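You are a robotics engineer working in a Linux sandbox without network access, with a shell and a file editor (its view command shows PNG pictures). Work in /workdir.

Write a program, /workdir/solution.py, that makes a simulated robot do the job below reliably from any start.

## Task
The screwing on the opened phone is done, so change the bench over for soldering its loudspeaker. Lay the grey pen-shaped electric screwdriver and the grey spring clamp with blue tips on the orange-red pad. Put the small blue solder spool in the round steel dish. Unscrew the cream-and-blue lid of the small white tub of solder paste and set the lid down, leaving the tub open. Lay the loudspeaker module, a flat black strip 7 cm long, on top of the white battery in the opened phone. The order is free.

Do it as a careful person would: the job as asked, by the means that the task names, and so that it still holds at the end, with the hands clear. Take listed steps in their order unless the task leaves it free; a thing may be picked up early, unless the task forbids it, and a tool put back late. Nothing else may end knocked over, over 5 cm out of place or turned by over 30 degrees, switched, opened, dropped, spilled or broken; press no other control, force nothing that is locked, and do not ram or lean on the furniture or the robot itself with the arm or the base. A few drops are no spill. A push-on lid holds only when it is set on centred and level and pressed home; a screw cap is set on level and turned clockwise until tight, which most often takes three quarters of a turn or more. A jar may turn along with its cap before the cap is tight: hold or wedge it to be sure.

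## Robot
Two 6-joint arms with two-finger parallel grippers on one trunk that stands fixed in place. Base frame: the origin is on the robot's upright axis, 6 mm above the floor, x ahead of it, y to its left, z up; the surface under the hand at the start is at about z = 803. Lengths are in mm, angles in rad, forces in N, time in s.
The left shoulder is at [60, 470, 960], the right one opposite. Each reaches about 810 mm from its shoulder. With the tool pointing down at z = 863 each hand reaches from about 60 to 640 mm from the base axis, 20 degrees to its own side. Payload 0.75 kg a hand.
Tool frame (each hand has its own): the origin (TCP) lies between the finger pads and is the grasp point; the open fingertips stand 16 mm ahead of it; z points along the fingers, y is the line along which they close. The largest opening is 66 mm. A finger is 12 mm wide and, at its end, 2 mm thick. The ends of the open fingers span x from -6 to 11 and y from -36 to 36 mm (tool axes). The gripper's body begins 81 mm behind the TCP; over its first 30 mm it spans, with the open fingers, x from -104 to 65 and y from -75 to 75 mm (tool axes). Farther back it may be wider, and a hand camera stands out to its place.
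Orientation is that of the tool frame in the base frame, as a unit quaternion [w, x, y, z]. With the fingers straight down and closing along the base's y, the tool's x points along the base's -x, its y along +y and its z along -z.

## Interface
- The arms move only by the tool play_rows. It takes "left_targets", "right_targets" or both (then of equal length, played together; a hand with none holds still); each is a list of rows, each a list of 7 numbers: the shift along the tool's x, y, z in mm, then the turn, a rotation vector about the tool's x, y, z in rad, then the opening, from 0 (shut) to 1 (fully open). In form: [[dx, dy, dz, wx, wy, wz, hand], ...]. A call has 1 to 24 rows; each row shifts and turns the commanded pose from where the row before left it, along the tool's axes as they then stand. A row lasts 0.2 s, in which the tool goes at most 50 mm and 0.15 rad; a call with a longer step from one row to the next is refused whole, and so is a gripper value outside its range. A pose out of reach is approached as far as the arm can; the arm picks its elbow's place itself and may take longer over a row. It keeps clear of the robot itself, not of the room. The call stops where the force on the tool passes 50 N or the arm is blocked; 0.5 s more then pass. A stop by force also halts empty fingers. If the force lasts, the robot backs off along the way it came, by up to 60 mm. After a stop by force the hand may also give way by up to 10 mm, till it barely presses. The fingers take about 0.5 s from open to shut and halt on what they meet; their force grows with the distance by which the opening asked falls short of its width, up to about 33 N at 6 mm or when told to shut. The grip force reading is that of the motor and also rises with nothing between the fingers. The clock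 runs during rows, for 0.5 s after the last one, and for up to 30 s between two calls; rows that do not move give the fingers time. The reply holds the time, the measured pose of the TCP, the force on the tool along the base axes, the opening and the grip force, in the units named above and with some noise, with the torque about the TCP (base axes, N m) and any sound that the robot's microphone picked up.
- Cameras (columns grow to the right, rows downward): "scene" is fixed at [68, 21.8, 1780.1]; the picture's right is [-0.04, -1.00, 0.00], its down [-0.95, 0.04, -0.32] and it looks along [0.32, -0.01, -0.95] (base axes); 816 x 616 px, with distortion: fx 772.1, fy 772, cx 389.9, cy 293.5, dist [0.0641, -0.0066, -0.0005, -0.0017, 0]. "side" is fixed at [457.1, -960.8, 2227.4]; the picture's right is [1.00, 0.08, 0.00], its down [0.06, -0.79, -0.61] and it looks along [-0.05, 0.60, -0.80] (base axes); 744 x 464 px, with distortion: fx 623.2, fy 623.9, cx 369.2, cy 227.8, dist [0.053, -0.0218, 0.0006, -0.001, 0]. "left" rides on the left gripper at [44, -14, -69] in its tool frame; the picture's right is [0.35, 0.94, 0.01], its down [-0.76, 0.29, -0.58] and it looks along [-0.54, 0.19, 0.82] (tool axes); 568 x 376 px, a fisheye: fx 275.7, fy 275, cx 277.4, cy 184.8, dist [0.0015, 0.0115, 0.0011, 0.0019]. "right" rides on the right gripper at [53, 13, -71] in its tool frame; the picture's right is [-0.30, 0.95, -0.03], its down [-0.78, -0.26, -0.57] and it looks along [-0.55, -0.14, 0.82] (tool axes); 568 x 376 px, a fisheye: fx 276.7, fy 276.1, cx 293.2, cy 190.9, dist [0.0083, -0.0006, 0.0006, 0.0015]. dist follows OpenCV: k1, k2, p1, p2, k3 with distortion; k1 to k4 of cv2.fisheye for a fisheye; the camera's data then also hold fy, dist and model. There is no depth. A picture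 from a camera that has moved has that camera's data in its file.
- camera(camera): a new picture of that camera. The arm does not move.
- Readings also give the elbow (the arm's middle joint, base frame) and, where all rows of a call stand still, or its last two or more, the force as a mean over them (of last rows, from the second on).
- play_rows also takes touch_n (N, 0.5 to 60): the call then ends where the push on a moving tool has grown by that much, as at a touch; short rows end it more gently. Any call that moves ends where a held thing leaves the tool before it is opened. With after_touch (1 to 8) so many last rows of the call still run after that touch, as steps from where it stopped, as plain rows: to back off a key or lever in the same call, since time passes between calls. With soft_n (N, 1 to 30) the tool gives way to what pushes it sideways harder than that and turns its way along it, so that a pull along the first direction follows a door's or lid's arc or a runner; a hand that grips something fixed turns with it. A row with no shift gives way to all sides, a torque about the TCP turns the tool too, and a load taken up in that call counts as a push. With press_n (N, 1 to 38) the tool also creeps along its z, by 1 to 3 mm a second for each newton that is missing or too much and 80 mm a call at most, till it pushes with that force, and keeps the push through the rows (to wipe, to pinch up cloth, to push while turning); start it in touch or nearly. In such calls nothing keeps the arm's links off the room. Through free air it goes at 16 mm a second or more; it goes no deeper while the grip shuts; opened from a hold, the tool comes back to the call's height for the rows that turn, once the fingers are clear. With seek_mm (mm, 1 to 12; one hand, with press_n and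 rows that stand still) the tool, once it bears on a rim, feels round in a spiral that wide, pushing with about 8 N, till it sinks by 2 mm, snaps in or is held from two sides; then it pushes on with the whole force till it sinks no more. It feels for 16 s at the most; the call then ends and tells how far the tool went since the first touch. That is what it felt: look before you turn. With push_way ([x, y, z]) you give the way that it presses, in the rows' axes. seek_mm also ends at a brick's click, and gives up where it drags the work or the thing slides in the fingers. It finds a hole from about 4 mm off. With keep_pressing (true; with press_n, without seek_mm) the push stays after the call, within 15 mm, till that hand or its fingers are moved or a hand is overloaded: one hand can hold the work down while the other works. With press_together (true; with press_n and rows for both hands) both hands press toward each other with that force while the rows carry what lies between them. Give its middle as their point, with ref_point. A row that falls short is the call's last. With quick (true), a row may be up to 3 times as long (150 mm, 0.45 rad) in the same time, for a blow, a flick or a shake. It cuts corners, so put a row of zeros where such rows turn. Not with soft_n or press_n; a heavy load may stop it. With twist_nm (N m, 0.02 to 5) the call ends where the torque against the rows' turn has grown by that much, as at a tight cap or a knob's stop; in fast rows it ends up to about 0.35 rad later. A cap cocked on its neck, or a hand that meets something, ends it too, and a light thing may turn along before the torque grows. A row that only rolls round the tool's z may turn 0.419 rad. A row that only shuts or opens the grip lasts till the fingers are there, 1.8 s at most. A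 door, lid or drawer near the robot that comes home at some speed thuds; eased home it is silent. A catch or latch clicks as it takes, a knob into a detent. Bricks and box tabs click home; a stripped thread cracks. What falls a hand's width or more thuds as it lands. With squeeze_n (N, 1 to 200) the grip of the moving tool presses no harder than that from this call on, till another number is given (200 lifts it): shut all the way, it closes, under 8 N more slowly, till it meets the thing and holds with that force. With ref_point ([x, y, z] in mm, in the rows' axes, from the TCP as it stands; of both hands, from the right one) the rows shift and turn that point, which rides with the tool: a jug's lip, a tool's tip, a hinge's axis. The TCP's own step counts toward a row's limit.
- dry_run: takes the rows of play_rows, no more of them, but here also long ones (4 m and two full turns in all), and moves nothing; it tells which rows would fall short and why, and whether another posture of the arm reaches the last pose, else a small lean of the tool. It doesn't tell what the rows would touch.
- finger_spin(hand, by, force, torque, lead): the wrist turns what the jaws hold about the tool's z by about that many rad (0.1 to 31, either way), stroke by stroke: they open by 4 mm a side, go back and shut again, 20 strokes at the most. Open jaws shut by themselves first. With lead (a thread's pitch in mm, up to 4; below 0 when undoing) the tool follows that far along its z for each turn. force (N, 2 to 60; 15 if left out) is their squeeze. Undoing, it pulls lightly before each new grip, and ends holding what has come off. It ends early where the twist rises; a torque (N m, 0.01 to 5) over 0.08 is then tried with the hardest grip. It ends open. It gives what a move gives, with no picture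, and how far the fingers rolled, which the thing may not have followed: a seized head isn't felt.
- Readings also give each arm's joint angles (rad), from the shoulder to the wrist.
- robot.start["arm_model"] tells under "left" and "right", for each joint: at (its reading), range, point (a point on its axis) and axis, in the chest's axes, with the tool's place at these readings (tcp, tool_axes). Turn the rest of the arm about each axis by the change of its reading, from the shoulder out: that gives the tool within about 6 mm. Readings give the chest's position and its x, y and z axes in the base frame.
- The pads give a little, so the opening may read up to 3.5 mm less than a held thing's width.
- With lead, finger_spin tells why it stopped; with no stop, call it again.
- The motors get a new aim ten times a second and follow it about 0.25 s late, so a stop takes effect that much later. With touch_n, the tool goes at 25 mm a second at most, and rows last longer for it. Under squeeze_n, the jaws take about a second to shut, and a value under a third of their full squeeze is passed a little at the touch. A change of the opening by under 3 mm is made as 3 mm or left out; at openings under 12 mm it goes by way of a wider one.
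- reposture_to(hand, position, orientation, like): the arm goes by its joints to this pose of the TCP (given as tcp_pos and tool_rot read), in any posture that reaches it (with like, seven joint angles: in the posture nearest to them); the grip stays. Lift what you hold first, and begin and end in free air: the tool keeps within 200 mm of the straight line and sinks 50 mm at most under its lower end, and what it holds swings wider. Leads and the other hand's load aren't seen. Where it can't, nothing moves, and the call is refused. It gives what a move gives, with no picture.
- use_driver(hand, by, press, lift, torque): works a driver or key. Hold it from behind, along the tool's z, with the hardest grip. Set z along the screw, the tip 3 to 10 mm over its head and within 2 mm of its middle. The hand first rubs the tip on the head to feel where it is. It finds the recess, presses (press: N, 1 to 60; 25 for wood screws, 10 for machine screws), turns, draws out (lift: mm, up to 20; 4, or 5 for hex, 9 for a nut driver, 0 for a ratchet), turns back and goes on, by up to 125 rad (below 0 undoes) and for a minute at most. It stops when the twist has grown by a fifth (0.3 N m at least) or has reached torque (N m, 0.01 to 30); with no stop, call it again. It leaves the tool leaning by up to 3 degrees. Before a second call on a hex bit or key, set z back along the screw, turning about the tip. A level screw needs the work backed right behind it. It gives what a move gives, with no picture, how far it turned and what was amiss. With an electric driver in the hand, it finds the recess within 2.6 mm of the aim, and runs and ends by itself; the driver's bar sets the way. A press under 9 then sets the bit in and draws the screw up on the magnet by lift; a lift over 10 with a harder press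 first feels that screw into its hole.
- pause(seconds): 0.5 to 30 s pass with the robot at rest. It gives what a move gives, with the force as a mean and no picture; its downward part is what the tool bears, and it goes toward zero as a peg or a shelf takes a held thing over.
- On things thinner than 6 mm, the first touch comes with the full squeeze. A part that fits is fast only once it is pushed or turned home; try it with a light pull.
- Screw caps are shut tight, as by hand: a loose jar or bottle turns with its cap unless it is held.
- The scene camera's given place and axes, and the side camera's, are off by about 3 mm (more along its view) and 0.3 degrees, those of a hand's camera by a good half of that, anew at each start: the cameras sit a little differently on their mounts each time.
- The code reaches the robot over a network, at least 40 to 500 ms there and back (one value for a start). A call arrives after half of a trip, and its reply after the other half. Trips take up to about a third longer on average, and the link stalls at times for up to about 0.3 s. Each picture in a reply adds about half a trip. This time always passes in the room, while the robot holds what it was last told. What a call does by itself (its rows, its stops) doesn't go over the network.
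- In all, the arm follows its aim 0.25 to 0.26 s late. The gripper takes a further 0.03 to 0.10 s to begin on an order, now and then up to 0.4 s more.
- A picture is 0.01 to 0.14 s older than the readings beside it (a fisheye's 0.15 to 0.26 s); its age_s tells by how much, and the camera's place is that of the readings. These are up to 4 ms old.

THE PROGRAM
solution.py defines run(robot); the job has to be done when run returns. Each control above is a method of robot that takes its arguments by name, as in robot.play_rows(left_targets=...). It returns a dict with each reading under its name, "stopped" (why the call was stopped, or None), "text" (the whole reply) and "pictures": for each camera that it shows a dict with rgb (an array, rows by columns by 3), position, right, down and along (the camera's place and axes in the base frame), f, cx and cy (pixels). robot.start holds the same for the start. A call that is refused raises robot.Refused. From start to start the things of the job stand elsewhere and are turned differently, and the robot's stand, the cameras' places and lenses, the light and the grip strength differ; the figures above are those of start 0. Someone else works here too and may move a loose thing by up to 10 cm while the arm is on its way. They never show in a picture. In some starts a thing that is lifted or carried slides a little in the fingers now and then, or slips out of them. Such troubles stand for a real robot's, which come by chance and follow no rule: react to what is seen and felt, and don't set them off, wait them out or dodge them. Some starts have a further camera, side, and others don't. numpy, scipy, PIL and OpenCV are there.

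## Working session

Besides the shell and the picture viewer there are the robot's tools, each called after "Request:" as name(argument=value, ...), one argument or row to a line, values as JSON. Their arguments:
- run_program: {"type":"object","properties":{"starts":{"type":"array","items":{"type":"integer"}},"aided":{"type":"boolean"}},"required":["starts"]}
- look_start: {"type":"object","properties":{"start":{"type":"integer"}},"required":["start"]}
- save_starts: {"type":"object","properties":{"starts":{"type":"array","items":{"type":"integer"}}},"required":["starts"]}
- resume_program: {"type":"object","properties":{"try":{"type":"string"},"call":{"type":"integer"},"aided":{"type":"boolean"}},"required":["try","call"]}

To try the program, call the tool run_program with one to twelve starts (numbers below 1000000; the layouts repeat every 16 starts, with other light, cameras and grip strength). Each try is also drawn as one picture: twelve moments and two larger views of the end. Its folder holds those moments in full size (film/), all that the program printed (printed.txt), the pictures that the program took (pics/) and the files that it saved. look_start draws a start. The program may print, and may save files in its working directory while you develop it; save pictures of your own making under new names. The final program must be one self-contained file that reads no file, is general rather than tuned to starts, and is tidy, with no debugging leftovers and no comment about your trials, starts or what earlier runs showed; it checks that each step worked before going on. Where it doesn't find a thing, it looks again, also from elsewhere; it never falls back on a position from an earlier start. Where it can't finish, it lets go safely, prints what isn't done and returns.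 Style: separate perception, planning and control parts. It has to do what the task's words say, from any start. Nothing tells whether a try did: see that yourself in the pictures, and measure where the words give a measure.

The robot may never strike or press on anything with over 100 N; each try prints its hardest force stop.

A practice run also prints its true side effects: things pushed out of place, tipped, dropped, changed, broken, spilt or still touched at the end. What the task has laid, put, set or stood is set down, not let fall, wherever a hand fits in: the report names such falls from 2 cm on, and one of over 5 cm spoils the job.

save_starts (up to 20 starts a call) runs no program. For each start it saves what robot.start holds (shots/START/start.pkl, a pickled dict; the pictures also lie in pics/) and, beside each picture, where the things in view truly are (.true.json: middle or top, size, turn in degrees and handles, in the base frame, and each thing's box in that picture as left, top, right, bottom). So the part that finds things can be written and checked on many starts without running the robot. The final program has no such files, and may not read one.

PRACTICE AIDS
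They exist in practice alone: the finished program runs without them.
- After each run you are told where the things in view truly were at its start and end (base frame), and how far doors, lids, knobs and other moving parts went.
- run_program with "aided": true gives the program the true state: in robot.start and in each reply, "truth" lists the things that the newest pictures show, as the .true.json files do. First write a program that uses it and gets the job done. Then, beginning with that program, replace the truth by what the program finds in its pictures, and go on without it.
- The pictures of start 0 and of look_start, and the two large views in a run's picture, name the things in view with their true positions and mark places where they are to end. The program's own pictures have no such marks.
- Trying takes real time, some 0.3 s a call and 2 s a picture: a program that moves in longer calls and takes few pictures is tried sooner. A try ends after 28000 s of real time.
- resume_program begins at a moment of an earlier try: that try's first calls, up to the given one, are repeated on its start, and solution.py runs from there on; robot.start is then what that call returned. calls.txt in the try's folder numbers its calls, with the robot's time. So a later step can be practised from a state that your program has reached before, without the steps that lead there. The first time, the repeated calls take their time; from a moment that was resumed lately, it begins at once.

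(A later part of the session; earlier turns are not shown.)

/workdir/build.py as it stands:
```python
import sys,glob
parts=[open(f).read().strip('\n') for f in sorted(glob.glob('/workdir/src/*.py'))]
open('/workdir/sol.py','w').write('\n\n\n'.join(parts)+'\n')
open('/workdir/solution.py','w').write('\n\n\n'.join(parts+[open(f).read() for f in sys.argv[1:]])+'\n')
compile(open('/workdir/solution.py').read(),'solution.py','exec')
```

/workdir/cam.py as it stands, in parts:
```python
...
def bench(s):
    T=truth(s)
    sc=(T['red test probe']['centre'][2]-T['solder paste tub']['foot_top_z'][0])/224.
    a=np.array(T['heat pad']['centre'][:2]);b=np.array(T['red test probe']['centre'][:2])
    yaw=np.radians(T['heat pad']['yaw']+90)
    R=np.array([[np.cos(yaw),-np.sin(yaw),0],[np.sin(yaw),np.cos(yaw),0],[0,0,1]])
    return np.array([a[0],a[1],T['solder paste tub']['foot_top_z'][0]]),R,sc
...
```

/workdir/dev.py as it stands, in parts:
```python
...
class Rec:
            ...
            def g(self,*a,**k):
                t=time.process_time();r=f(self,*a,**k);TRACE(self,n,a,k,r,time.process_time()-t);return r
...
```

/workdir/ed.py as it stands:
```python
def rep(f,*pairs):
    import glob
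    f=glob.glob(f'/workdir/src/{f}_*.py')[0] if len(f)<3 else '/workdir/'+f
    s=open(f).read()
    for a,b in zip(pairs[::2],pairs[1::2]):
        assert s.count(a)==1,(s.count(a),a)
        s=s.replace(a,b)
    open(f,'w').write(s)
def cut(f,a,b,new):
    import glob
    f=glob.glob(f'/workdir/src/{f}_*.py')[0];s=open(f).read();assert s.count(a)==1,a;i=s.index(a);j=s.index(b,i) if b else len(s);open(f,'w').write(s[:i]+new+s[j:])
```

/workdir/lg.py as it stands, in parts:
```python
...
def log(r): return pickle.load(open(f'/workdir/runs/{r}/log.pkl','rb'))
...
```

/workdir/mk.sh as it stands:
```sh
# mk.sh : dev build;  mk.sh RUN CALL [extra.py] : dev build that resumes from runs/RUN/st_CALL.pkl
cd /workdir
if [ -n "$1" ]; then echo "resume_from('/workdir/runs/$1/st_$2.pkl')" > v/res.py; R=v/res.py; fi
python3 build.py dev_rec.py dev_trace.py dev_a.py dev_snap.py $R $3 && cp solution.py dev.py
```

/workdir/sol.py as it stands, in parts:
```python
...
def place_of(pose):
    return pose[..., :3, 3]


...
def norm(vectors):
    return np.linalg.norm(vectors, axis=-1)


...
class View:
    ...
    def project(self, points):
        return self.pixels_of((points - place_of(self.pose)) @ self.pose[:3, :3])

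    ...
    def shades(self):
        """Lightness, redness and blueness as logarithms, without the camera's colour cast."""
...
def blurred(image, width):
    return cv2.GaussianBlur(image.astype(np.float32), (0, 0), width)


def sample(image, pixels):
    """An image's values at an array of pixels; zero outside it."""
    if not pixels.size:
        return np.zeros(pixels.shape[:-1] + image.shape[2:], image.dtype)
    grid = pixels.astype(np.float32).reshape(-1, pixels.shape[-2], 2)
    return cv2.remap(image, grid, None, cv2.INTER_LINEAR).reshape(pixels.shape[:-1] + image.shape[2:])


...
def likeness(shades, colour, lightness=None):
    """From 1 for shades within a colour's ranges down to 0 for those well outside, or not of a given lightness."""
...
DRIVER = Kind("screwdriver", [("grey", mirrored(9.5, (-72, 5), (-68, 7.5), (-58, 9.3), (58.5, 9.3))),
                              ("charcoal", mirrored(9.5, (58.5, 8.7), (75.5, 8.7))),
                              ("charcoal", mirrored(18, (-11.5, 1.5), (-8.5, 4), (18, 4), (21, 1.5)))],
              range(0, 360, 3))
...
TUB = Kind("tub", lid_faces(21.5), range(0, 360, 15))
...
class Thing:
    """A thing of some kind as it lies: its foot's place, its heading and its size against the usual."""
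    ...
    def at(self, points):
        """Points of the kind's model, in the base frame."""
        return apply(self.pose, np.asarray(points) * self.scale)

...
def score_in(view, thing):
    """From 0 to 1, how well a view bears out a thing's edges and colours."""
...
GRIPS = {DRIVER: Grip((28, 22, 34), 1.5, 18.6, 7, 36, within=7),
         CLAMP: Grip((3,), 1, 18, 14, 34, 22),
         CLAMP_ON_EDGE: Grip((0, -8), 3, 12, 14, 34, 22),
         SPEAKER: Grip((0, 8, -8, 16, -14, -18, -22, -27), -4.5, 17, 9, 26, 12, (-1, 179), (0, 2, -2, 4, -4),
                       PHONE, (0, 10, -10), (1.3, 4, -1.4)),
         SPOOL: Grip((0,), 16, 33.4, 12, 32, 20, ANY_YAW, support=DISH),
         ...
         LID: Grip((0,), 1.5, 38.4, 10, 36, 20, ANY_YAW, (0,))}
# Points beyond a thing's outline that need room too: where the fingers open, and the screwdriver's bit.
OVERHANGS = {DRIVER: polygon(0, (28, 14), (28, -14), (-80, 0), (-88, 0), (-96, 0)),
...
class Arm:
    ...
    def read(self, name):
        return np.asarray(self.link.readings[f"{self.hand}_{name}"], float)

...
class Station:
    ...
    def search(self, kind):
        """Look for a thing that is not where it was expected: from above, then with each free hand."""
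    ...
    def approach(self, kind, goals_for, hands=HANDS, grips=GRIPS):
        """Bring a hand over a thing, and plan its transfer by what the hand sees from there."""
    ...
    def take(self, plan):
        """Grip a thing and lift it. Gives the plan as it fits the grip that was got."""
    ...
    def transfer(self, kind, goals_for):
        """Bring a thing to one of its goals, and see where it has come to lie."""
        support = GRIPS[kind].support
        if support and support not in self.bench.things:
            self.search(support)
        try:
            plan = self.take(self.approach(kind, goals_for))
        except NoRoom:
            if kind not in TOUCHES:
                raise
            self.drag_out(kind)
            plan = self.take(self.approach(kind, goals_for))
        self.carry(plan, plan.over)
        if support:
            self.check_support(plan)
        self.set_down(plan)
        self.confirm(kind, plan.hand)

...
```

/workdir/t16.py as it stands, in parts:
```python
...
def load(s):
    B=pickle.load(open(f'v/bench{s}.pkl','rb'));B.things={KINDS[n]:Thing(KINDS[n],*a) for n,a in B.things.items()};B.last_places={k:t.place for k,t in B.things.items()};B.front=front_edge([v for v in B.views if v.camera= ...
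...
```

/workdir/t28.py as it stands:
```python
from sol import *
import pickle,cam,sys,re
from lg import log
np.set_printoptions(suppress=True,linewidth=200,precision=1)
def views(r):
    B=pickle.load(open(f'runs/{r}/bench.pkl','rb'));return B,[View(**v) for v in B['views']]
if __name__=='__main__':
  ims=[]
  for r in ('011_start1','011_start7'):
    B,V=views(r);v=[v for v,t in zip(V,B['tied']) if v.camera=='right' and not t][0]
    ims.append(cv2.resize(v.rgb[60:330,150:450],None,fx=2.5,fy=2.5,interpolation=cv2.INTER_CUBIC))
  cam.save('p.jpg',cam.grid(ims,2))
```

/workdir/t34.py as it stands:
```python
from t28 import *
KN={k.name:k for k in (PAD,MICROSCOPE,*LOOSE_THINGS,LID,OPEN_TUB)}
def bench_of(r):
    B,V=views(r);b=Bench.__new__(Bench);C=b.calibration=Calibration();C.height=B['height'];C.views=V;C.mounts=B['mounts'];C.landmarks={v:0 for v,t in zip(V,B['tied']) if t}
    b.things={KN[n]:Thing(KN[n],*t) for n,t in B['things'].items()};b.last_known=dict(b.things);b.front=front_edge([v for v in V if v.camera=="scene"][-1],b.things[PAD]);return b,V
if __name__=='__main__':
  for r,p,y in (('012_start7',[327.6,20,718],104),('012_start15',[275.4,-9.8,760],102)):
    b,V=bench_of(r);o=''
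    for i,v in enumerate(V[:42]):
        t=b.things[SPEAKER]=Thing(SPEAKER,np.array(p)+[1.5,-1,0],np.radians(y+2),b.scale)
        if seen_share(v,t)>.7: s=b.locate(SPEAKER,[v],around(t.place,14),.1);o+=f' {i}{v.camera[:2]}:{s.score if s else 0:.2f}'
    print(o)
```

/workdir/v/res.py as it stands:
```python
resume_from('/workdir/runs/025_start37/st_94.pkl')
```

```bash
cd /workdir && cat lg.py slips.py && python3 lg.py 029_start44 65 78 81 94; sed -n 75,260p src/f_plans.py
```

```text
import pickle,sys,numpy as np,cam,cv2
def log(r): return pickle.load(open(f'/workdir/runs/{r}/log.pkl','rb'))
def moves(L):
    last={}
    for i,(n,k,r) in enumerate(L):
        T=r.get('truth') or [];T=T['things'] if isinstance(T,dict) else T
        names=[t['name'] for t in T]
        for t in T:
            if names.count(t['name'])>1 or t['name'] in('phone screw','sim tray'): continue
            p=np.r_[t.get('centre',t.get('top')),t.get('yaw',0)]
            if t['name'] in last and np.abs(p-last[t['name']]).max()>1.5: print(i,n,t['name'],last[t['name']],'->',p)
            if t['name'] not in last or np.abs(p-last[t['name']]).max()>1.5: last[t['name']]=p
def pics(L,idx,n=2,name='p.jpg'):
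    ims=[]
    for i in idx:
        im=np.ascontiguousarray(list(L[i][2]['pictures'].values())[0]['rgb']);im=cv2.resize(im,(568,376));cv2.putText(im,str(i),(5,20),0,.7,(255,255,0),2);ims.append(im)
    cam.save(name,cam.grid(ims,n))
if __name__=='__main__':
    L=log(sys.argv[1])
    if len(sys.argv)>2: pics(L,[int(a) for a in sys.argv[2:]],3 if len(sys.argv)>6 else 2)
    else: moves(L)
import glob,pickle,sys,numpy as np
for f in sorted(glob.glob(f'runs/{sys.argv[1]}*/log.pkl')):
    L=pickle.load(open(f,'rb'))
    for i,(n,k,r) in enumerate(L):
        if n=='play_rows' and r.get('stopped') and 'left the tool' in r['stopped']:
            h='left' if 'left_targets' in k else 'right'
            print(f.split('/')[1],i,r['stopped'][11:24],len(k[h+'_targets']),[(round(L[j][2]['t'],1),L[j][2][h+'_gripper_width'],round(L[j][2][h+'_tcp_pos'][2])) for j in range(max(i-4,0),i+1) if 't' in L[j][2]])
        held = pose @ np.linalg.inv(self.grasp) @ self.thing.pose
        return replace(self.thing, place=place_of(held), yaw=yaw_of(held))


def obstacles(bench, without=(), floor=None):
    """The fixtures, the known things and, if its height over the bench is given, a floor."""
    lens = bench.things[MICROSCOPE].pose @ shift(bench.scale * LENS_AHEAD)
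    blocks = [TRUNK] + [Block.between(lens, *(bench.scale * np.array(measure) for measure in part))
                        for part in MICROSCOPE_PARTS]
    left_out = [kind.usual for kind in (PAD, MICROSCOPE, *without) if kind]
    blocks += [Block.between(thing.pose, thing.scale * thing.kind.low - 50 * UP, thing.scale * thing.kind.high,
                             -LOOSE_FIT, thing.kind.is_round)
               for kind, thing in bench.things.items() if kind not in left_out]
    if floor is not None:
        blocks.append(Block.between(np.eye(4), (0, -1000, 0), (1000, 1000, bench.height + floor)))
    return blocks


def carrying_bounds(bench, plan):
    top = SAFE_FALL + place_of(plan.grasp)[Z] - plan.thing.place[Z]
    return Block.between(bench.front, (MARGIN, -1000, -1000), (1000, 1000, top + MARGIN))


def tightness(*gaps):
    """A cost that grows as the room to each obstacle runs out, and is infinite where there is too little."""
    least = np.min(gaps, 0)
    return np.where(least < 0, np.inf, 0.25 * np.maximum(18 - least, 0)**2 + 3 * np.maximum(7 - least, 0)**2).sum(-1)


def load_balls(thing, grasp):
    """A held thing as balls in tool axes."""
    kind = thing.kind
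    points = np.vstack([kind.edges[::8] * [1, 1, 0] + height * UP for height in (2, kind.high[Z] - 2)])
    return np.c_[apply(np.linalg.inv(grasp), thing.at(points)), np.full(len(points), 2.0)]


def nearest_free(space, pose, reach=60.0, spread=(1, 1, 1), room=MARGIN + 3):
    """The pose nearest to this one, turned alike, at which the arm has room; or None."""
    shifts = np.random.default_rng(0).normal(0, spread, (400, 3)) * np.linspace(0, reach / 1.5, 400)[:, None]
    poses = shift(shifts[np.argsort(norm(shifts))]) @ pose
    free = space.clearance_at(poses) >= room
    return poses[free.argmax()] if free.any() else None


def survey_poses(bench, hand):
    pad = bench.things[PAD]
    return [pad.pose @ hand_pose([x * pad.scale, y * pad.scale, z], *np.radians(angles))
            for x, y, z, *angles in SURVEY[hand]]


def viewing_poses(bench, place, height=110.0):
    """Poses from which a hand's camera has a place in the middle of its picture."""
    return [shift([*place[:2], bench.height]) @ spin(Z, yaw) @ hand_pose([-0.45 * height, 0, height], 0)
            for yaw in np.radians([0, 70, -70, 140, -140])]


def rest_pose(hand):
    return hand_pose([300, 480 * SIDE[hand], 1000], 0)


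def grasp_poses(thing, grip):
    """The ways to grip a thing, and a cost for each."""
    poses, costs = [], []
    angles = map(np.radians, (grip.yaws, grip.skews, grip.pitches))
    for spot, sway, yaw, skew, pitch in itertools.product(grip.spots, grip.sways, *angles):
        height = thing.scale * grip.height + 0.8 * FINGER_HALF_WIDTH * abs(np.sin(pitch))
        poses.append(thing.pose @ hand_pose([thing.scale * spot, sway, height], yaw + skew, pitch))
        costs.append(0.25 * abs(spot - grip.spots[0])**1.5 + 6 * abs(sway - grip.sways[0])
                     + 70 * pitch**2 + 80 * abs(skew))
    return np.array(poses), np.array(costs)


def backed_off(poses, rise):
    """Poses drawn back along their fingers until they are higher by so much."""
    return poses @ shift(np.multiply.outer(rise / poses[..., Z, Z], UP))


def posture_cost(hand, poses):
    """A cost that keeps the elbow bent and the wrist near the middle of its roll."""
    joints = joints_for(hand, poses)
    return 0.8 * joints[..., 5]**2 + 25 * np.maximum(0.9 - joints[..., 2], 0)


def plan_release(bench, body, thing, grip, grasp, goals, goal_costs, other=None):
    """The cheapest of some goals for a gripped thing: the hand's poses over it and at it, and the cost."""
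    space = Space(replace(body, opening=thing.scale * grip.width + grip.spare, load=None),
                  obstacles(bench, [thing.kind, grip.support]), other)
    releases = goals @ np.linalg.inv(thing.pose) @ grasp
    costs = goal_costs + posture_cost(body.hand, releases)
    chosen = np.argsort(costs + 1e6 * ~within_range(joints_for(body.hand, releases)))[:400]
    releases = releases[chosen]
    overs = shift(np.maximum(bench.height + thing.scale * grip.lift - goals[chosen, Z, 3], 15)[:, None] * UP) @ releases
    costs = costs[chosen] + tightness(*map(space.gaps_at, (releases, overs, backed_off(releases, 30))))
    return overs[costs.argmin()], releases[costs.argmin()], costs.min()


def plan_transfer(bench, bodies, thing, grips, goals, goal_costs, near=None):
    """The cheapest way to bring a thing to one of some poses. A grasp that is turned like near is preferred."""
    grip, plans = grips[thing.kind], []
    grasps, grasp_costs = grasp_poses(thing, grip)
    if near is not None:
        grasp_costs += 25 * np.minimum(norm(step_between(near, grasps)[:, 3:]), 1)
    high = backed_off(grasps, max(bench.height + thing.scale * grip.lift - thing.place[Z], LEAST_LIFT))
    low = backed_off(grasps, thing.scale * LEAST_LIFT)
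    for body in bodies:
        space = Space(replace(body, opening=thing.scale * grip.width + grip.spare, load=None),
                      obstacles(bench, [thing.kind]))
        looking = replace(space, body=replace(space.body, opening=FULL_OPENING))
        at_grasp = space.gaps_at(grasps)
        high_costs, low_costs = tightness(at_grasp, space.gaps_at(high)), tightness(at_grasp, space.gaps_at(low)) + 10
        costs = grasp_costs + posture_cost(body.hand, grasps) + np.minimum(high_costs, low_costs)
        for index in np.argsort(costs)[:25]:
            if costs[index] >= min([np.inf] + [plan.cost for plan in plans]):
                break
            grasp, lifted = grasps[index], (high if high_costs[index] < low_costs[index] else low)[index]
            over, release, cost = plan_release(bench, body, thing, grip, grasp, goals, goal_costs)
            hover = nearest_free(looking, backed_off(grasp, hover_rise(bench, grasp)), 70, (1, 1, 0))
            if hover is not None and np.isfinite(cost):
                plans.append(Transfer(body.hand, thing, grip, hover, grasp, lifted, over, release, costs[index] + cost))
    if not plans:
        raise NoRoom(f"no hand has room to move the {thing.kind.name}")
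    return min(plans, key=lambda plan: plan.cost)


def hover_rise(bench, pose):
    return bench.height + CLUTTER_HEIGHT + MARGIN - tips_of(pose)[Z]


def way_out(space, pose, rise):
    """Poses that raise a hand by so much: back along its fingers while there is room, then aside."""
    steps = backed_off(pose, np.linspace(0, rise, 13))
    gaps = space.clearance_at(steps)
    tight = np.flatnonzero(gaps < min(gaps[0] - 1, MARGIN))
    if not len(tight):
        return [steps[-1]]
    corner, clear = steps[max(tight[0] - 1, 3)], nearest_free(space, steps[-1], 90, (1, 1, 0))
    if clear is None:
        raise NoWay(f"no room to raise the {space.body.hand} hand")
    return [corner, *find_route(space, corner, clear)]


def footprint(thing):
    """Points that need bare ground: on a thing's outline, along its middle and where it overhangs."""
    kind = thing.kind
    middle = np.linspace(kind.low, kind.high, 20) * [1, 0, 0]
    return np.vstack([kind.edges[::5], middle, OVERHANGS.get(kind, np.zeros((0, 3)))]) * thing.scale


def crowding(gaps):
    return 30 * np.maximum(1 - gaps / AMPLE_ROOM, 0)**2


def bare_goals(thing, room, area, level, yaws):
    """Poses in which a thing lies on bare ground, with a cost for having little room round it; the best first."""
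    places = level_grid(*area, level, 6.0).reshape(-1, 3)
    goals = turned_about(places[room(places) > 8], np.radians(yaws))
    gaps = np.min([room(place_of(goals @ shift(point)).reshape(-1, len(yaws), 3)).ravel()
                   for point in footprint(thing)], 0)
    if not np.any(gaps > 0):
        raise Trouble(f"there is no bare place for the {thing.kind.name}")
    order = np.argsort(-gaps)[:np.sum(gaps > 0)]
    return goals[order], crowding(gaps[order])


def pad_goals(bench, thing):
    """Bare places on the pad; for the screwdriver better those that leave the clamp a good one too."""
    pad, clamp = bench.things[PAD], bench.things.get(CLAMP)
    area, level = around(pad.place, 170), bench.ground(thing.kind, pad.place)
    room = bench.room("orange", level, area, thing)
    goals, costs = bare_goals(thing, room, area, level, ANY_YAW)
    if thing.kind is DRIVER and clamp and not is_on_pad(bench, clamp):
        clamp_goals, clamp_costs = (each[:2400:2] for each in bare_goals(clamp, room, area, level, ANY_YAW))
        points = place_of(clamp_goals[:, None] @ shift(outer_corners(footprint(clamp))))
        shapes = [Block.between(goal, thing.scale * thing.kind.low, thing.scale * thing.kind.high)
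                  for goal in goals[:600]]
        left_over = [np.maximum(clamp_costs, crowding(shape.distance(points).min(1) - 3)).min() for shape in shapes]
        goals, costs = goals[:600], costs[:600] + left_over
    return goals, costs + 0.03 * norm(place_of(goals) - pad.place)


def dish_goals(bench, thing):
    goals = turned_about(bench.things[DISH].at([[0, 0, 2]]), np.radians(ANY_YAW))
    return goals, 2 * (1 - np.cos(yaw_of(goals) - thing.yaw))


def battery_goals(bench, thing):
```

View /workdir/v/p.jpg

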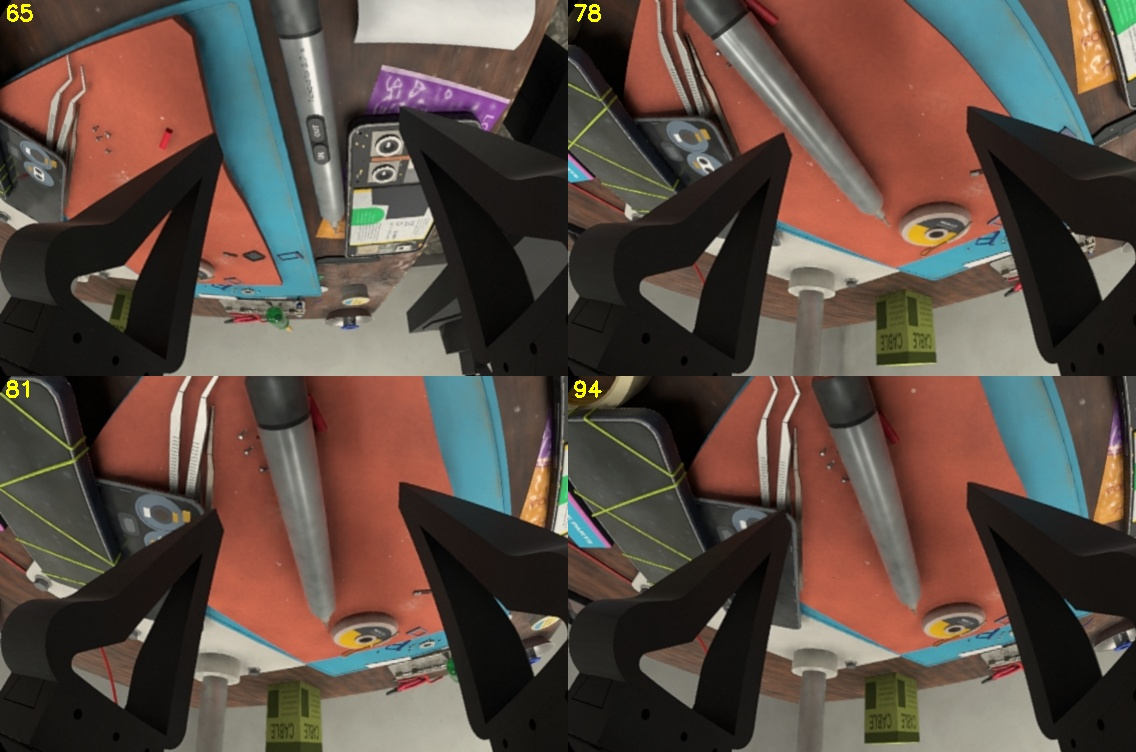

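```bash
cd /workdir; cat rp.py; python3 slips.py 029; sed -n 70,96p runs/029_start44/calls.txt | cut -c1-150; python3 - <<'E'
import pickle
L=pickle.load(open('/workdir/runs/028_start37/log.pkl','rb'))
for t in L[3][2]['truth'] if not isinstance(L[3][2]['truth'],dict) else L[3][2]['truth']['things']:
    if 'button' in t['name'] or 'screwdriver' in t['name']: print(t)
E
```

```text
import pickle
def run(robot):
    L=pickle.load(open(f'/workdir/runs/{RUN}/log.pkl','rb'));last=None
    for i in range(A+1,B+1):
        n,k,_=L[i];r=getattr(robot,n)(**k)
        if i in PICS: robot.camera(camera=CAM)
        T=r.get('truth') or [];T=T['things'] if isinstance(T,dict) else T
        o=' '.join(str([round(x) for x in t['centre']]+[round(t.get('yaw',0))]).replace(' ','') for nm in NAMES for t in T if t['name']==nm)
        if o!=last: print(i,o)
        last=o
029_start44 72 row 15 (right 21 [(200.6, 26.1, 834), (203.0, 16.4, 833), (205.6, 16.4, 866), (207.2, 16.4, 868), (211.3, 0.0, 869)]
029_start45 108 row 10 (left  16 [(312.4, 48.0, 850), (314.6, 48.0, 829), (316.9, 35.8, 829), (318.9, 35.8, 845), (322.0, 0.0, 855)]
70 205.6 s play_rows
71 207.2 s play_rows
72 211.3 s play_rows
73 212.9 s play_rows
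74 214.7 s play_rows
75 217.6 s play_rows
76 219.2 s play_rows
77 220.5 s pause
78 220.8 s camera
79 227.2 s play_rows
80 228.5 s pause
81 228.8 s camera
82 234.3 s play_rows
83 235.9 s play_rows
84 237.5 s play_rows
85 239.7 s play_rows
86 241.9 s play_rows
87 244.0 s play_rows
88 245.9 s play_rows
89 248.3 s play_rows
90 250.8 s play_rows
91 253.0 s play_rows
92 254.6 s play_rows
93 255.9 s pause
94 256.2 s camera
95 263.9 s play_rows
96 265.2 s pause
{'name': 'electric screwdriver', 'centre': [566.0, -20.0, 839.0], 'size': [155.0, 17.0, 17.0], 'yaw': -130.0, 'tilt': 2, 'foot_top_z': [828.0, 850.0]}
```

```bash
cd /workdir && cat > solution.py <<'E'
import pickle
def run(robot):
    L=pickle.load(open('/workdir/runs/029_start44/log.pkl','rb'))
    for i in range(73,86):
        n,k,_=L[i]
        if n!='camera': r=getattr(robot,n)(**k)
E
```

```text
(no output)
```

Request:
resume_program(
  try="029_start44",
  call=72,
  aided=true,
)

```text
start 44: the program ran to its end; ended at 230 s after 11 calls; force stops 0; side effects: red pad is still touched; picture: runs/030_start44/film.png
truly, at the start (base frame, mm): electric screwdriver middle [381.0, -138.0, 825.0], turned -87.0 degrees; heat pad middle [523.0, -75.0, 831.0], turned -95.0 degrees; solder spool middle [318.0, 86.0, 829.0], turned -99.0 degrees; parts dish top [353.0, 321.0, 817.0], turned -96.0 degrees; solder paste tub middle [353.0, 160.0, 824.0], turned -99.0 degrees; loudspeaker module middle [364.0, 48.0, 817.0], turned -5.0 degrees; phone battery middle [328.0, -44.0, 823.0], turned -91.0 degrees; spring clamp middle [313.0, -278.0, 821.0], turned -5.0 degrees; red test probe middle [393.0, 40.0, 1041.0], turned 91.0 degrees; tighten button middle [382.0, -134.0, 835.0],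 slid to -0.0 (shut 0.0, open 1.0); loosen button middle [383.0, -151.0, 835.0], slid to -0.0 (shut 0.0, open 1.0); opened phone middle [327.0, -58.0, 823.0], turned -91.0 degrees; screwdriver bit middle [377.0, -51.0, 826.0], turned to -0.0 degrees (shut 0.0, open 360.0); padded envelope middle [330.0, -78.0, 816.0], turned -106.0 degrees; heat-shrink sleeve middle [459.0, -161.0, 837.0], turned -134.0 degrees; lint-free wipe middle [318.0, -218.0, 818.0], its own corners [[275.0, -182.0, 815.0], [275.0, -254.0, 815.0], [361.0, -254.0, 815.0], [361.0, -186.0, 815.0]], 100% lying open
truly, at the end (base frame, mm): electric screwdriver middle [507.0, -120.0, 841.0], turned -115.0 degrees; heat pad middle [523.0, -75.0, 831.0], turned -95.0 degrees; solder spool middle [369.0, 319.0, 834.0], turned -83.0 degrees; parts dish top [359.0, 320.0, 817.0], turned -96.0 degrees; solder paste tub middle [353.0, 160.0, 824.0], turned -99.0 degrees; loudspeaker module middle [364.0, 48.0, 817.0], turned -5.0 degrees; phone battery middle [328.0, -44.0, 823.0], turned -91.0 degrees; spring clamp middle [313.0, -278.0, 821.0], turned -5.0 degrees; loosen button middle [508.0, -135.0, 835.0], slid to -0.0 (shut 0.0, open 1.0); phone screw middle [505.0, -157.0, 833.0], turned -166.0 degrees; phone screw middle [504.0, -168.0, 833.0], turned 120.0 degrees; tighten button middle [516.0, -120.0, 835.0], slid to -0.0 (shut 0.0, open 1.0); heat-shrink sleeve middle [473.0, -166.0, 835.0], turned -99.0 degrees; phone screw middle [501.0, -175.0, 833.0], turned 130.0 degrees; tweezers leg middle [539.0, -169.0, 835.0], turned to -0.0 degrees (shut 0.0, open 4.0); tweezers leg middle [548.0, -150.0, 833.0], turned to -0.0 degrees (shut 0.0, open 2.0)
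truly, parts that move: tighten button slides from 0 (shut) to 1 (open) mm: -0 at the start, -0 to -0 on the way, -0 at the end; loosen button slides from 0 (shut) to 1 (open) mm: -0 at the start, -0 to -0 on the way, -0 at the end; screwdriver bit turns from 0 (shut) to 360 (open) degrees: -0 at the start, -0 to 0.1 on the way, 0.1 at the end; spray trigger turns from 0 (shut) to 22 (open) degrees: -0 at the start, -0 to -0 on the way, -0 at the end; pliers arm turns from 0 (shut) to 28 (open) degrees: -0 at the start, -0 to -0 on the way, -0 at the end; sprung jaw slides from 0 (shut) to 16 (open) mm: -0 at the start, -0 to -0 on the way, -0 at the end; clamp arm turns from 0 (shut) to 26 (open) degrees: -0 at the start, -0 to -0 on the way, -0 at the end; tweezers leg turns from 0 (shut) to 4 (open) degrees: -0 at the start, -0 to -0 on the way, -0 at the end
```

```bash
cd /workdir && python3 - <<'E'
from ed import *
rep('f','''# Points beyond a thing's outline''','''# A screwdriver that has slipped may have rolled its buttons to the side, so it is taken farther from them.
LATER_GRIPS = {**GRIPS, DRIVER: replace(GRIPS[DRIVER], spots=(40, 44, -28))}
# Points beyond a thing's outline''')
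rep('h','''        support = GRIPS[kind].support
        if support and support not in self.bench.things:
            self.search(support)
        try:
            plan = self.take(self.approach(kind, goals_for))
''','''        support = GRIPS[kind].support
        if support and support not in self.bench.things:
            self.search(support)
        try:
            plan = self.take(self.approach(kind, goals_for, grips=LATER_GRIPS if kind in self.homes else GRIPS))
''')
E
sh mk.sh; grep -v '  go ' runs/029_start49/trace.txt | awk '/STEP open/,/take/' | cut -c1-150; grep 'locate tub' runs/029_start49/trace.txt | head -1; ls runs/029_start44/st_*
```

```text
90 STEP open the tub and set its lid down
91  move r 1 [ 301.1 -480.6  996.9] miss [ 1.1 -0.6 -3.1] 0.4 F [ 2.6  1.3 -8.6] w 65.9
92  locate microscope ['s'] (array([327.3, 103.2, 776.9]), -3, 0.954, 0.84) 0.5s
92  locate pad ['s'] (array([475.6,  -7.5, 776.9]), -3, 0.968, 0.49) 0.4s
92  add scene h 776.9 [0. 0. 0. 0. 0. 0.] 0.9s
94  move l 1 [307.3 173.7 821.6] miss [-0.8  1.4 -3.2] 0.4 F [-8.4 11.   3.4] w 65.9
96  add left h 776.8 [ 0.2 -0.1 -0.1  0.2 -0.5  0.9] 1.7s
96  locate tub ['l'] None 0.6s
96  locate tub ['l'] None 0.6s
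98  move l 1 [301.  479.4 999. ] miss [ 1.  -0.6 -1. ] 0.4 F [ 2.5 -1.  -8.9] w 65.9
99  locate microscope ['s'] (array([327.3, 103.3, 776.8]), -3, 0.954, 0.84) 0.6s
99  locate pad ['s'] (array([475.6,  -7.5, 776.9]), -3, 0.968, 0.48) 0.4s
99  add scene h 776.8 [0. 0. 0. 0. 0. 0.] 1.0s
99  locate tub ['s'] (array([308.4, 172.4, 776.8]), 265, 0.971, 0.83) 0.5s
99 search tub
101  move l 2 [308.  173.8 822.9] miss [-0.4  1.5 -1.9] 0.5 F [-7.4 10.5  3.2] w 65.9
103  add left h 776.7 [ 0.1 -0.2  0.   0.2 -0.3  0.7] 1.9s
103  locate tub ['l'] None 0.6s
103  locate tub ['l'] None 0.5s
105  move l 1 [ 300.8  478.4 1000.1] miss [ 0.8 -1.6  0.1] 0.3 F [-2.4 -0.6 -9.4] w 65.9
106  locate microscope ['s'] (array([327.2, 103.4, 776.8]), -3, 0.953, 0.84) 0.6s
106  locate pad ['s'] (array([475.4,  -7.4, 776.8]), -3, 0.968, 0.49) 0.4s
106  add scene h 776.7 [0. 0. 0. 0. 0. 0.] 1.0s
106  locate tub ['s'] (array([308.3, 172.4, 776.7]), 265, 0.971, 0.83) 0.6s
106 search tub
108  move l 2 [308.7 173.1 820.7] miss [ 0.4  0.7 -4. ] 0.4 F [-8.2 10.3  2.4] w 65.9
110  add left h 776.7 [ 0.1 -0.2 -0.   1.2 -0.4  0.6] 2.4s
110  locate tub ['l'] None 0.6s
110  locate tub ['l'] None 0.6s
112  move l 2 [301.8 479.1 997.6] miss [ 1.8 -0.9 -2.4] 0.4 F [-10.8  -1.2  -7.3] w 65.9
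113  locate microscope ['s'] (array([327. , 103.5, 776.7]), -3, 0.954, 0.83) 0.6s
113  locate pad ['s'] (array([475.4,  -7.3, 776.7]), -3, 0.968, 0.48) 0.4s
113  add scene h 776.7 [0. 0. 0. 0. 0. 0.] 1.0s
113  locate tub ['s'] (array([308.2, 172.3, 776.7]), 265, 0.97, 0.83) 0.5s
113 search tub
115  move l 2 [307.3 174.  824.5] miss [-0.9  1.7 -0.2] 0.6 F [-7.4 10.4  3.1] w 65.9
117  add left h 776.6 [ 0.3 -0.2 -0.  -0.8  0.3  0.3] 2.6s
117  locate tub ['l'] None 0.7s
117  locate tub ['l'] None 0.6s
119  move l 1 [301.5 479.2 997.9] miss [ 1.5 -0.8 -2.1] 0.2 F [ 1.3 -0.4 -9. ] w 65.9
120  locate microscope ['s'] (array([327.1, 103.6, 776.7]), -3, 0.953, 0.84) 0.6s
120  locate pad ['s'] (array([475.3,  -7.3, 776.6]), -3, 0.968, 0.48) 0.4s
120  add scene h 776.6 [0. 0. 0. 0. 0. 0.] 1.1s
120  locate tub ['s'] (array([308.1, 172.5, 776.7]), 265, 0.97, 0.83) 0.5s
120 search tub
120 TROUBLE the tub is not where it seemed to be
121  locate microscope ['s'] (array([327. , 103.6, 776.7]), -3, 0.953, 0.84) 0.6s
121  locate pad ['s'] (array([475.3,  -7.2, 776.7]), -3, 0.968, 0.48) 0.4s
121  add scene h 776.6 [0. 0. 0. 0. 0. 0.] 1.1s
123  move l 2 [306.8 172.9 823. ] miss [-1.3  0.5 -1.7] 0.5 F [-7.3 10.8  3.8] w 65.9
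125  add left h 776.7 [ 0.3 -0.2  0.1 -0.2  0.5  0.2] 2.7s
125  locate tub ['l'] None 0.5s
125  locate tub ['l'] None 0.6s
127  move l 1 [301.5 479.4 997.9] miss [ 1.5 -0.6 -2.1] 0.4 F [ 1.1 -0.5 -9. ] w 65.9
128  locate microscope ['s'] (array([326.8, 103.7, 776.6]), -3, 0.953, 0.84) 0.6s
128  locate pad ['s'] (array([475.3,  -7.1, 776.7]), -3, 0.968, 0.48) 0.5s
128  add scene h 776.7 [0. 0. 0. 0. 0. 0.] 1.1s
128  locate tub ['s'] (array([308. , 172.4, 776.7]), 265, 0.969, 0.83) 0.5s
128 search tub
130  move l 2 [307.2 172.3 822.5] miss [-0.8 -0.2 -2.1] 0.6 F [-8.9 11.8  2.6] w 65.9
132  add left h 776.7 [ 0.1 -0.  -0.1 -0.   0.6  0.6] 2.9s
132  locate tub ['l'] (array([308.4, 173.2, 777.4]), 270, 0.961, 0.41) 0.7s
132 approach tub left cost 4 [ 0.  -0.  14.9] yaw 160 pitch 0 goal [308.4 173.2 777.4]
135  move l 1 [308.4 173.8 812.3] miss [0.  0.6 1.5] 0.3 F [ 2.3 -4.9 -8.2] w 47.1
137  move l 1 [308.6 172.4 792.8] miss [ 0.2 -0.8  0.4] 0.4 F [ 0.   1.3 -9.9] w 47.1
138  grip (np.float64(36.90868274231254), 200, 'tub') 35.1 26.5 [309.1 172.  794.3]
139  move l 1 [308.5 172.7 810.1] miss [-0.6  0.7 -2.7] 0.2 F [ -0.6   0.7 -11.3] w 35.1
139 take 
40  locate tub ['s', 'r', 'r'] (array([308.1, 172.3, 776.6]), 265, 0.967, 0.88) 1.7s
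runs/029_start44/st_111.pkl
runs/029_start44/st_173.pkl
runs/029_start44/st_40.pkl
runs/029_start44/st_61.pkl
runs/029_start44/st_94.pkl
```

```bash
cd /workdir && export OMP_NUM_THREADS=1 OPENBLAS_NUM_THREADS=1 && python3 lg.py 029_start49 96 132 && cat > t53.py <<'E'
# colours of the closed tub in close hand views
from t34 import *
import glob
for run in sorted(glob.glob('runs/029*')+glob.glob('runs/025*')):
    b,V=bench_of(run[5:]);tr=open(run+'/trace.txt').read()
    m=re.search(r"locate tub \['l'\] \(array\(\[(.*?)\]\), (.*?), (.*?), (.*?)\)",tr)
    t=Thing(TUB,np.array(eval(m[1])),np.radians(float(m[2])),float(m[3]))
    v=max([v for v in V if v.camera=='left' and norm(place_of(v.pose)-t.place)<160],key=lambda v:score_in(v,t));o=run[-2:]
    for c,sp in TUB.spots.items():
        px=v.project(t.at(sp));sh=sample(v.shades,px)[sample(v.valid,px)>0];o+=f' {c} {np.median(sh,0).astype(float).round(2).tolist()} {likeness(sh,c).mean():.2f}'
    r=np.log(v.rgb[100,280]+8.);print(o,m[4],(np.log(blurred(v.rgb,.6)[100,280]+8)@np.array([[1,-1,0],[0,-1,1]]).T-v.shades[100,280,1:]).round(2).tolist())
E
python3 t53.py
```

```text
34 cream [5.13, 0.05, -0.08] 0.99 yellow [5.12, 0.1, -0.3] 0.99 cyan [5.22, -0.25, 0.19] 1.00 0.74 [-0.08, -0.05]
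35 cream [5.1, 0.04, -0.05] 0.97 yellow [5.02, 0.1, -0.48] 0.96 cyan [4.8, -0.51, 0.32] 1.00 0.65 [0.03, -0.07]
36 cream [5.23, 0.02, -0.1] 0.99 yellow [5.11, 0.08, -0.66] 0.98 cyan [4.94, -0.74, 0.32] 1.00 0.91 [-0.02, -0.09]
37 cream [5.14, 0.03, -0.1] 0.96 yellow [5.16, 0.11, -0.37] 1.00 cyan [4.98, -0.62, 0.2] 1.00 0.78 [-0.0, 0.03]
38 cream [5.19, 0.03, -0.1] 1.00 yellow [5.12, 0.08, -0.57] 0.97 cyan [5.04, -0.47, 0.29] 1.00 0.85 [0.02, -0.07]
39 cream [5.46, -0.01, -0.1] 0.95 yellow [5.41, -0.05, -0.3] 0.66 cyan [5.55, -0.12, 0.03] 0.72 0.55 [0.12, -0.01]
40 cream [5.42, 0.03, -0.1] 1.00 yellow [5.22, 0.11, -0.67] 0.98 cyan [5.02, -0.82, 0.29] 1.00 0.9 [-0.07, -0.11]
41 cream [5.07, 0.02, -0.08] 0.94 yellow [4.94, 0.07, -0.54] 0.90 cyan [4.83, -0.47, 0.3] 1.00 0.86 [-0.03, -0.03]
42 cream [5.21, 0.04, -0.1] 1.00 yellow [5.12, 0.1, -0.64] 0.99 cyan [4.89, -0.68, 0.32] 1.00 0.65 [-0.04, -0.11]
43 cream [5.26, 0.03, -0.09] 1.00 yellow [5.13, 0.07, -0.57] 0.98 cyan [5.02, -0.56, 0.32] 1.00 0.91 [0.12, -0.05]
44 cream [5.23, 0.02, -0.1] 0.98 yellow [5.06, 0.11, -0.64] 0.98 cyan [4.99, -0.67, 0.29] 1.00 0.91 [-0.04, -0.04]
45 cream [5.51, 0.0, -0.07] 1.00 yellow [5.4, 0.0, -0.37] 1.00 cyan [5.27, -0.48, 0.22] 1.00 0.9 [0.01, -0.08]
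46 cream [4.89, 0.04, -0.13] 0.86 yellow [4.79, 0.1, -0.54] 0.76 cyan [5.02, -0.18, 0.13] 0.93 0.66 [0.04, -0.05]
47 cream [5.04, 0.02, -0.1] 0.99 yellow [4.91, 0.07, -0.54] 0.86 cyan [4.69, -0.59, 0.33] 1.00 0.84 [0.09, -0.01]
48 cream [5.28, 0.05, -0.14] 1.00 yellow [5.18, 0.1, -0.6] 0.97 cyan [5.02, -0.65, 0.23] 1.00 0.91 [0.01, 0.01]
49 cream [5.39, -0.01, -0.11] 1.00 yellow [5.5, 0.02, -0.1] 0.54 cyan [5.53, -0.07, 0.05] 0.41 0.41 [-0.03, -0.05]
50 cream [5.18, 0.04, -0.09] 1.00 yellow [5.06, 0.12, -0.57] 0.92 cyan [4.85, -0.6, 0.25] 1.00 0.75 [-0.02, -0.07]
51 cream [5.18, 0.05, -0.12] 1.00 yellow [5.25, 0.08, -0.27] 0.99 cyan [5.38, -0.13, 0.1] 0.80 0.78 [0.01, -0.01]
52 cream [5.21, 0.06, -0.1] 0.99 yellow [5.2, 0.12, -0.42] 0.99 cyan [5.2, -0.28, 0.17] 1.00 0.89 [0.02, -0.03]
53 cream [5.2, 0.04, -0.12] 1.00 yellow [5.07, 0.13, -0.59] 0.98 cyan [5.2, -0.32, 0.17] 1.00 0.79 [0.01, -0.03]
54 cream [5.05, 0.05, -0.12] 0.98 yellow [4.87, 0.14, -0.64] 0.78 cyan [4.77, -0.69, 0.25] 1.00 0.75 [0.04, -0.02]
55 cream [5.25, -0.04, -0.05] 0.99 yellow [5.11, 0.04, -0.53] 0.97 cyan [4.93, -0.72, 0.31] 1.00 0.63 [0.04, -0.01]
```

View /workdir/v/p.jpg

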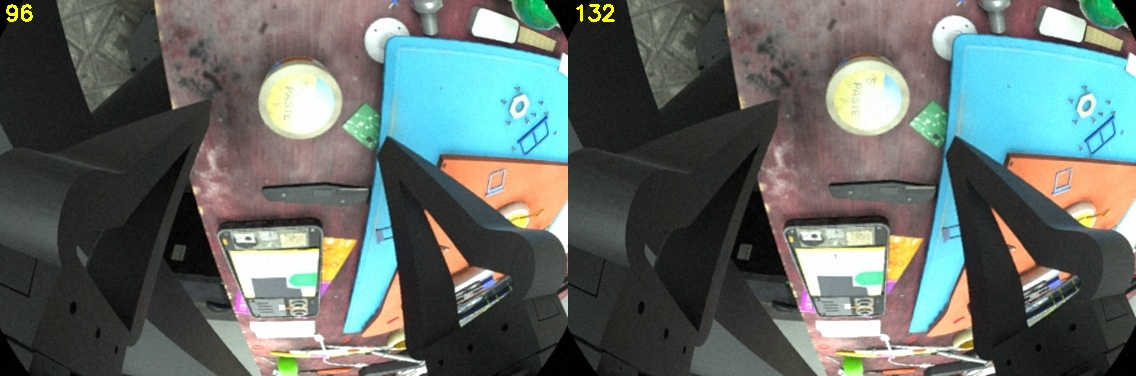

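```bash
cd /workdir; cat > t54.py <<'E'
# score margins by kind and camera, from traces
import glob,re,collections,sys,numpy as np
S=collections.defaultdict(list)
for run in sorted(sum((glob.glob(f'runs/{p}*') for p in sys.argv[1:]),[])):
    for l in open(run+'/trace.txt'):
        m=re.match(r"(\d+)\s+locate (.*?) \[(.*?)\] (None|\(array.*, (.*?)\)) ",l)
        if m: S[m[2],'all' if ',' in m[3] else 's' if m[3]=="'s'" else 'h'].append((float(m[5] or 0),run.split('start')[1]+':'+m[1]))
for k in sorted(S):
    v=sorted(set(S[k]));g=[x for x in v if x[0]];print(k,len(v),'med',np.median([x[0] for x in g] or [0]),'low',' '.join(f'{a}@{b}' for a,b in g[:4]),'| none',len(v)-len(g),' '.join(b for a,b in v if not a)[:70])
E
python3 t54.py 025 029
```

```text
('clamp', 'all') 22 med 0.73 low 0.68@55:40 0.71@42:40 0.72@34:40 0.72@36:40 | none 0 
('clamp', 'h') 44 med 0.75 low 0.52@40:92 0.63@51:95 0.66@48:92 0.67@49:90 | none 0 
('clamp', 's') 15 med 0.48 low 0.35@36:223 0.41@39:192 0.44@38:203 0.44@44:197 | none 0 
('dish', 'all') 22 med 0.815 low 0.72@45:40 0.74@50:40 0.75@52:40 0.76@35:40 | none 0 
('dish', 'h') 22 med 0.485 low 0.41@37:52 0.41@45:53 0.42@49:52 0.43@44:55 | none 0 
('dish', 's') 22 med 0.71 low 0.6@52:193 0.62@36:223 0.63@35:195 0.63@50:191 | none 0 
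('lid', 'h') 21 med 0.88 low 0.54@49:180 0.69@39:151 0.76@34:140 0.82@47:156 | none 0 
('lid', 's') 21 med 0.82 low 0.49@48:185 0.76@53:195 0.77@44:197 0.78@35:195 | none 0 
('loudspeaker', 'all') 22 med 0.72 low 0.66@40:40 0.67@46:40 0.69@44:40 0.7@36:40 | none 0 
('loudspeaker', 'h') 57 med 0.69 low 0.43@39:188 0.44@55:173 0.46@49:221 0.5@34:185 | none 1 42:218
('loudspeaker', 's') 23 med 0.705 low 0.64@48:185 0.65@40:179 0.66@34:204 0.66@45:195 | none 1 42:221
('microscope', 's') 109 med 0.8 low 0.57@39:192 0.57@39:3 0.57@51:40 0.58@39:104 | none 0 
('open tub', 'h') 21 med 0.95 low 0.93@48:163 0.93@49:201 0.93@54:161 0.94@39:170 | none 0 
('open tub', 's') 19 med 0.89 low 0.77@39:192 0.81@41:195 0.84@43:210 0.86@38:203 | none 1 45:112
('pad', 's') 109 med 0.49 low 0.3@42:221 0.3@42:226 0.3@42:227 0.3@42:99 | none 0 
('phone', 'all') 22 med 0.76 low 0.7@42:40 0.71@49:40 0.72@50:40 0.73@36:40 | none 0 
('phone', 'h') 24 med 0.43 low 0.41@35:185 0.42@55:182 0.43@40:169 0.43@51:183 | none 19 34:195 36:191 36:214 37:258 38:194 39:182 42:212 43:176 43:202 44:188 
('phone', 's') 22 med 0.625 low 0.58@41:195 0.59@50:191 0.59@53:195 0.6@35:195 | none 0 
('screwdriver', 'all') 22 med 0.72 low 0.66@55:40 0.68@34:40 0.7@46:40 0.7@48:40 | none 0 
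('screwdriver', 'h') 47 med 0.715 low 0.66@41:80 0.66@44:81 0.66@48:75 0.66@55:64 | none 1 44:78
('screwdriver', 's') 12 med 0.63 low 0.49@44:197 0.55@39:192 0.61@47:199 0.63@35:195 | none 0 
('spool', 'all') 22 med 0.91 low 0.79@36:40 0.81@49:40 0.82@54:40 0.83@45:40 | none 0 
('spool', 'h') 45 med 0.94 low 0.72@53:43 0.76@54:44 0.81@44:43 0.86@52:43 | none 0 
('spool', 's') 24 med 0.8 low 0.44@55:192 0.47@39:192 0.47@41:195 0.58@48:185 | none 2 42:226 42:227
('tub', 'all') 22 med 0.88 low 0.82@39:40 0.83@46:40 0.83@54:40 0.84@48:40 | none 0 
('tub', 'h') 40 med 0.78 low 0.41@49:132 0.53@37:298 0.55@39:107 0.59@37:310 | none 11 37:210 37:226 37:231 37:271 37:276 37:281 49:103 49:110 49:117 49:125 
('tub', 's') 12 med 0.79 low 0.78@37:228 0.79@37:233 0.79@37:267 0.79@37:273 | none 0 
```

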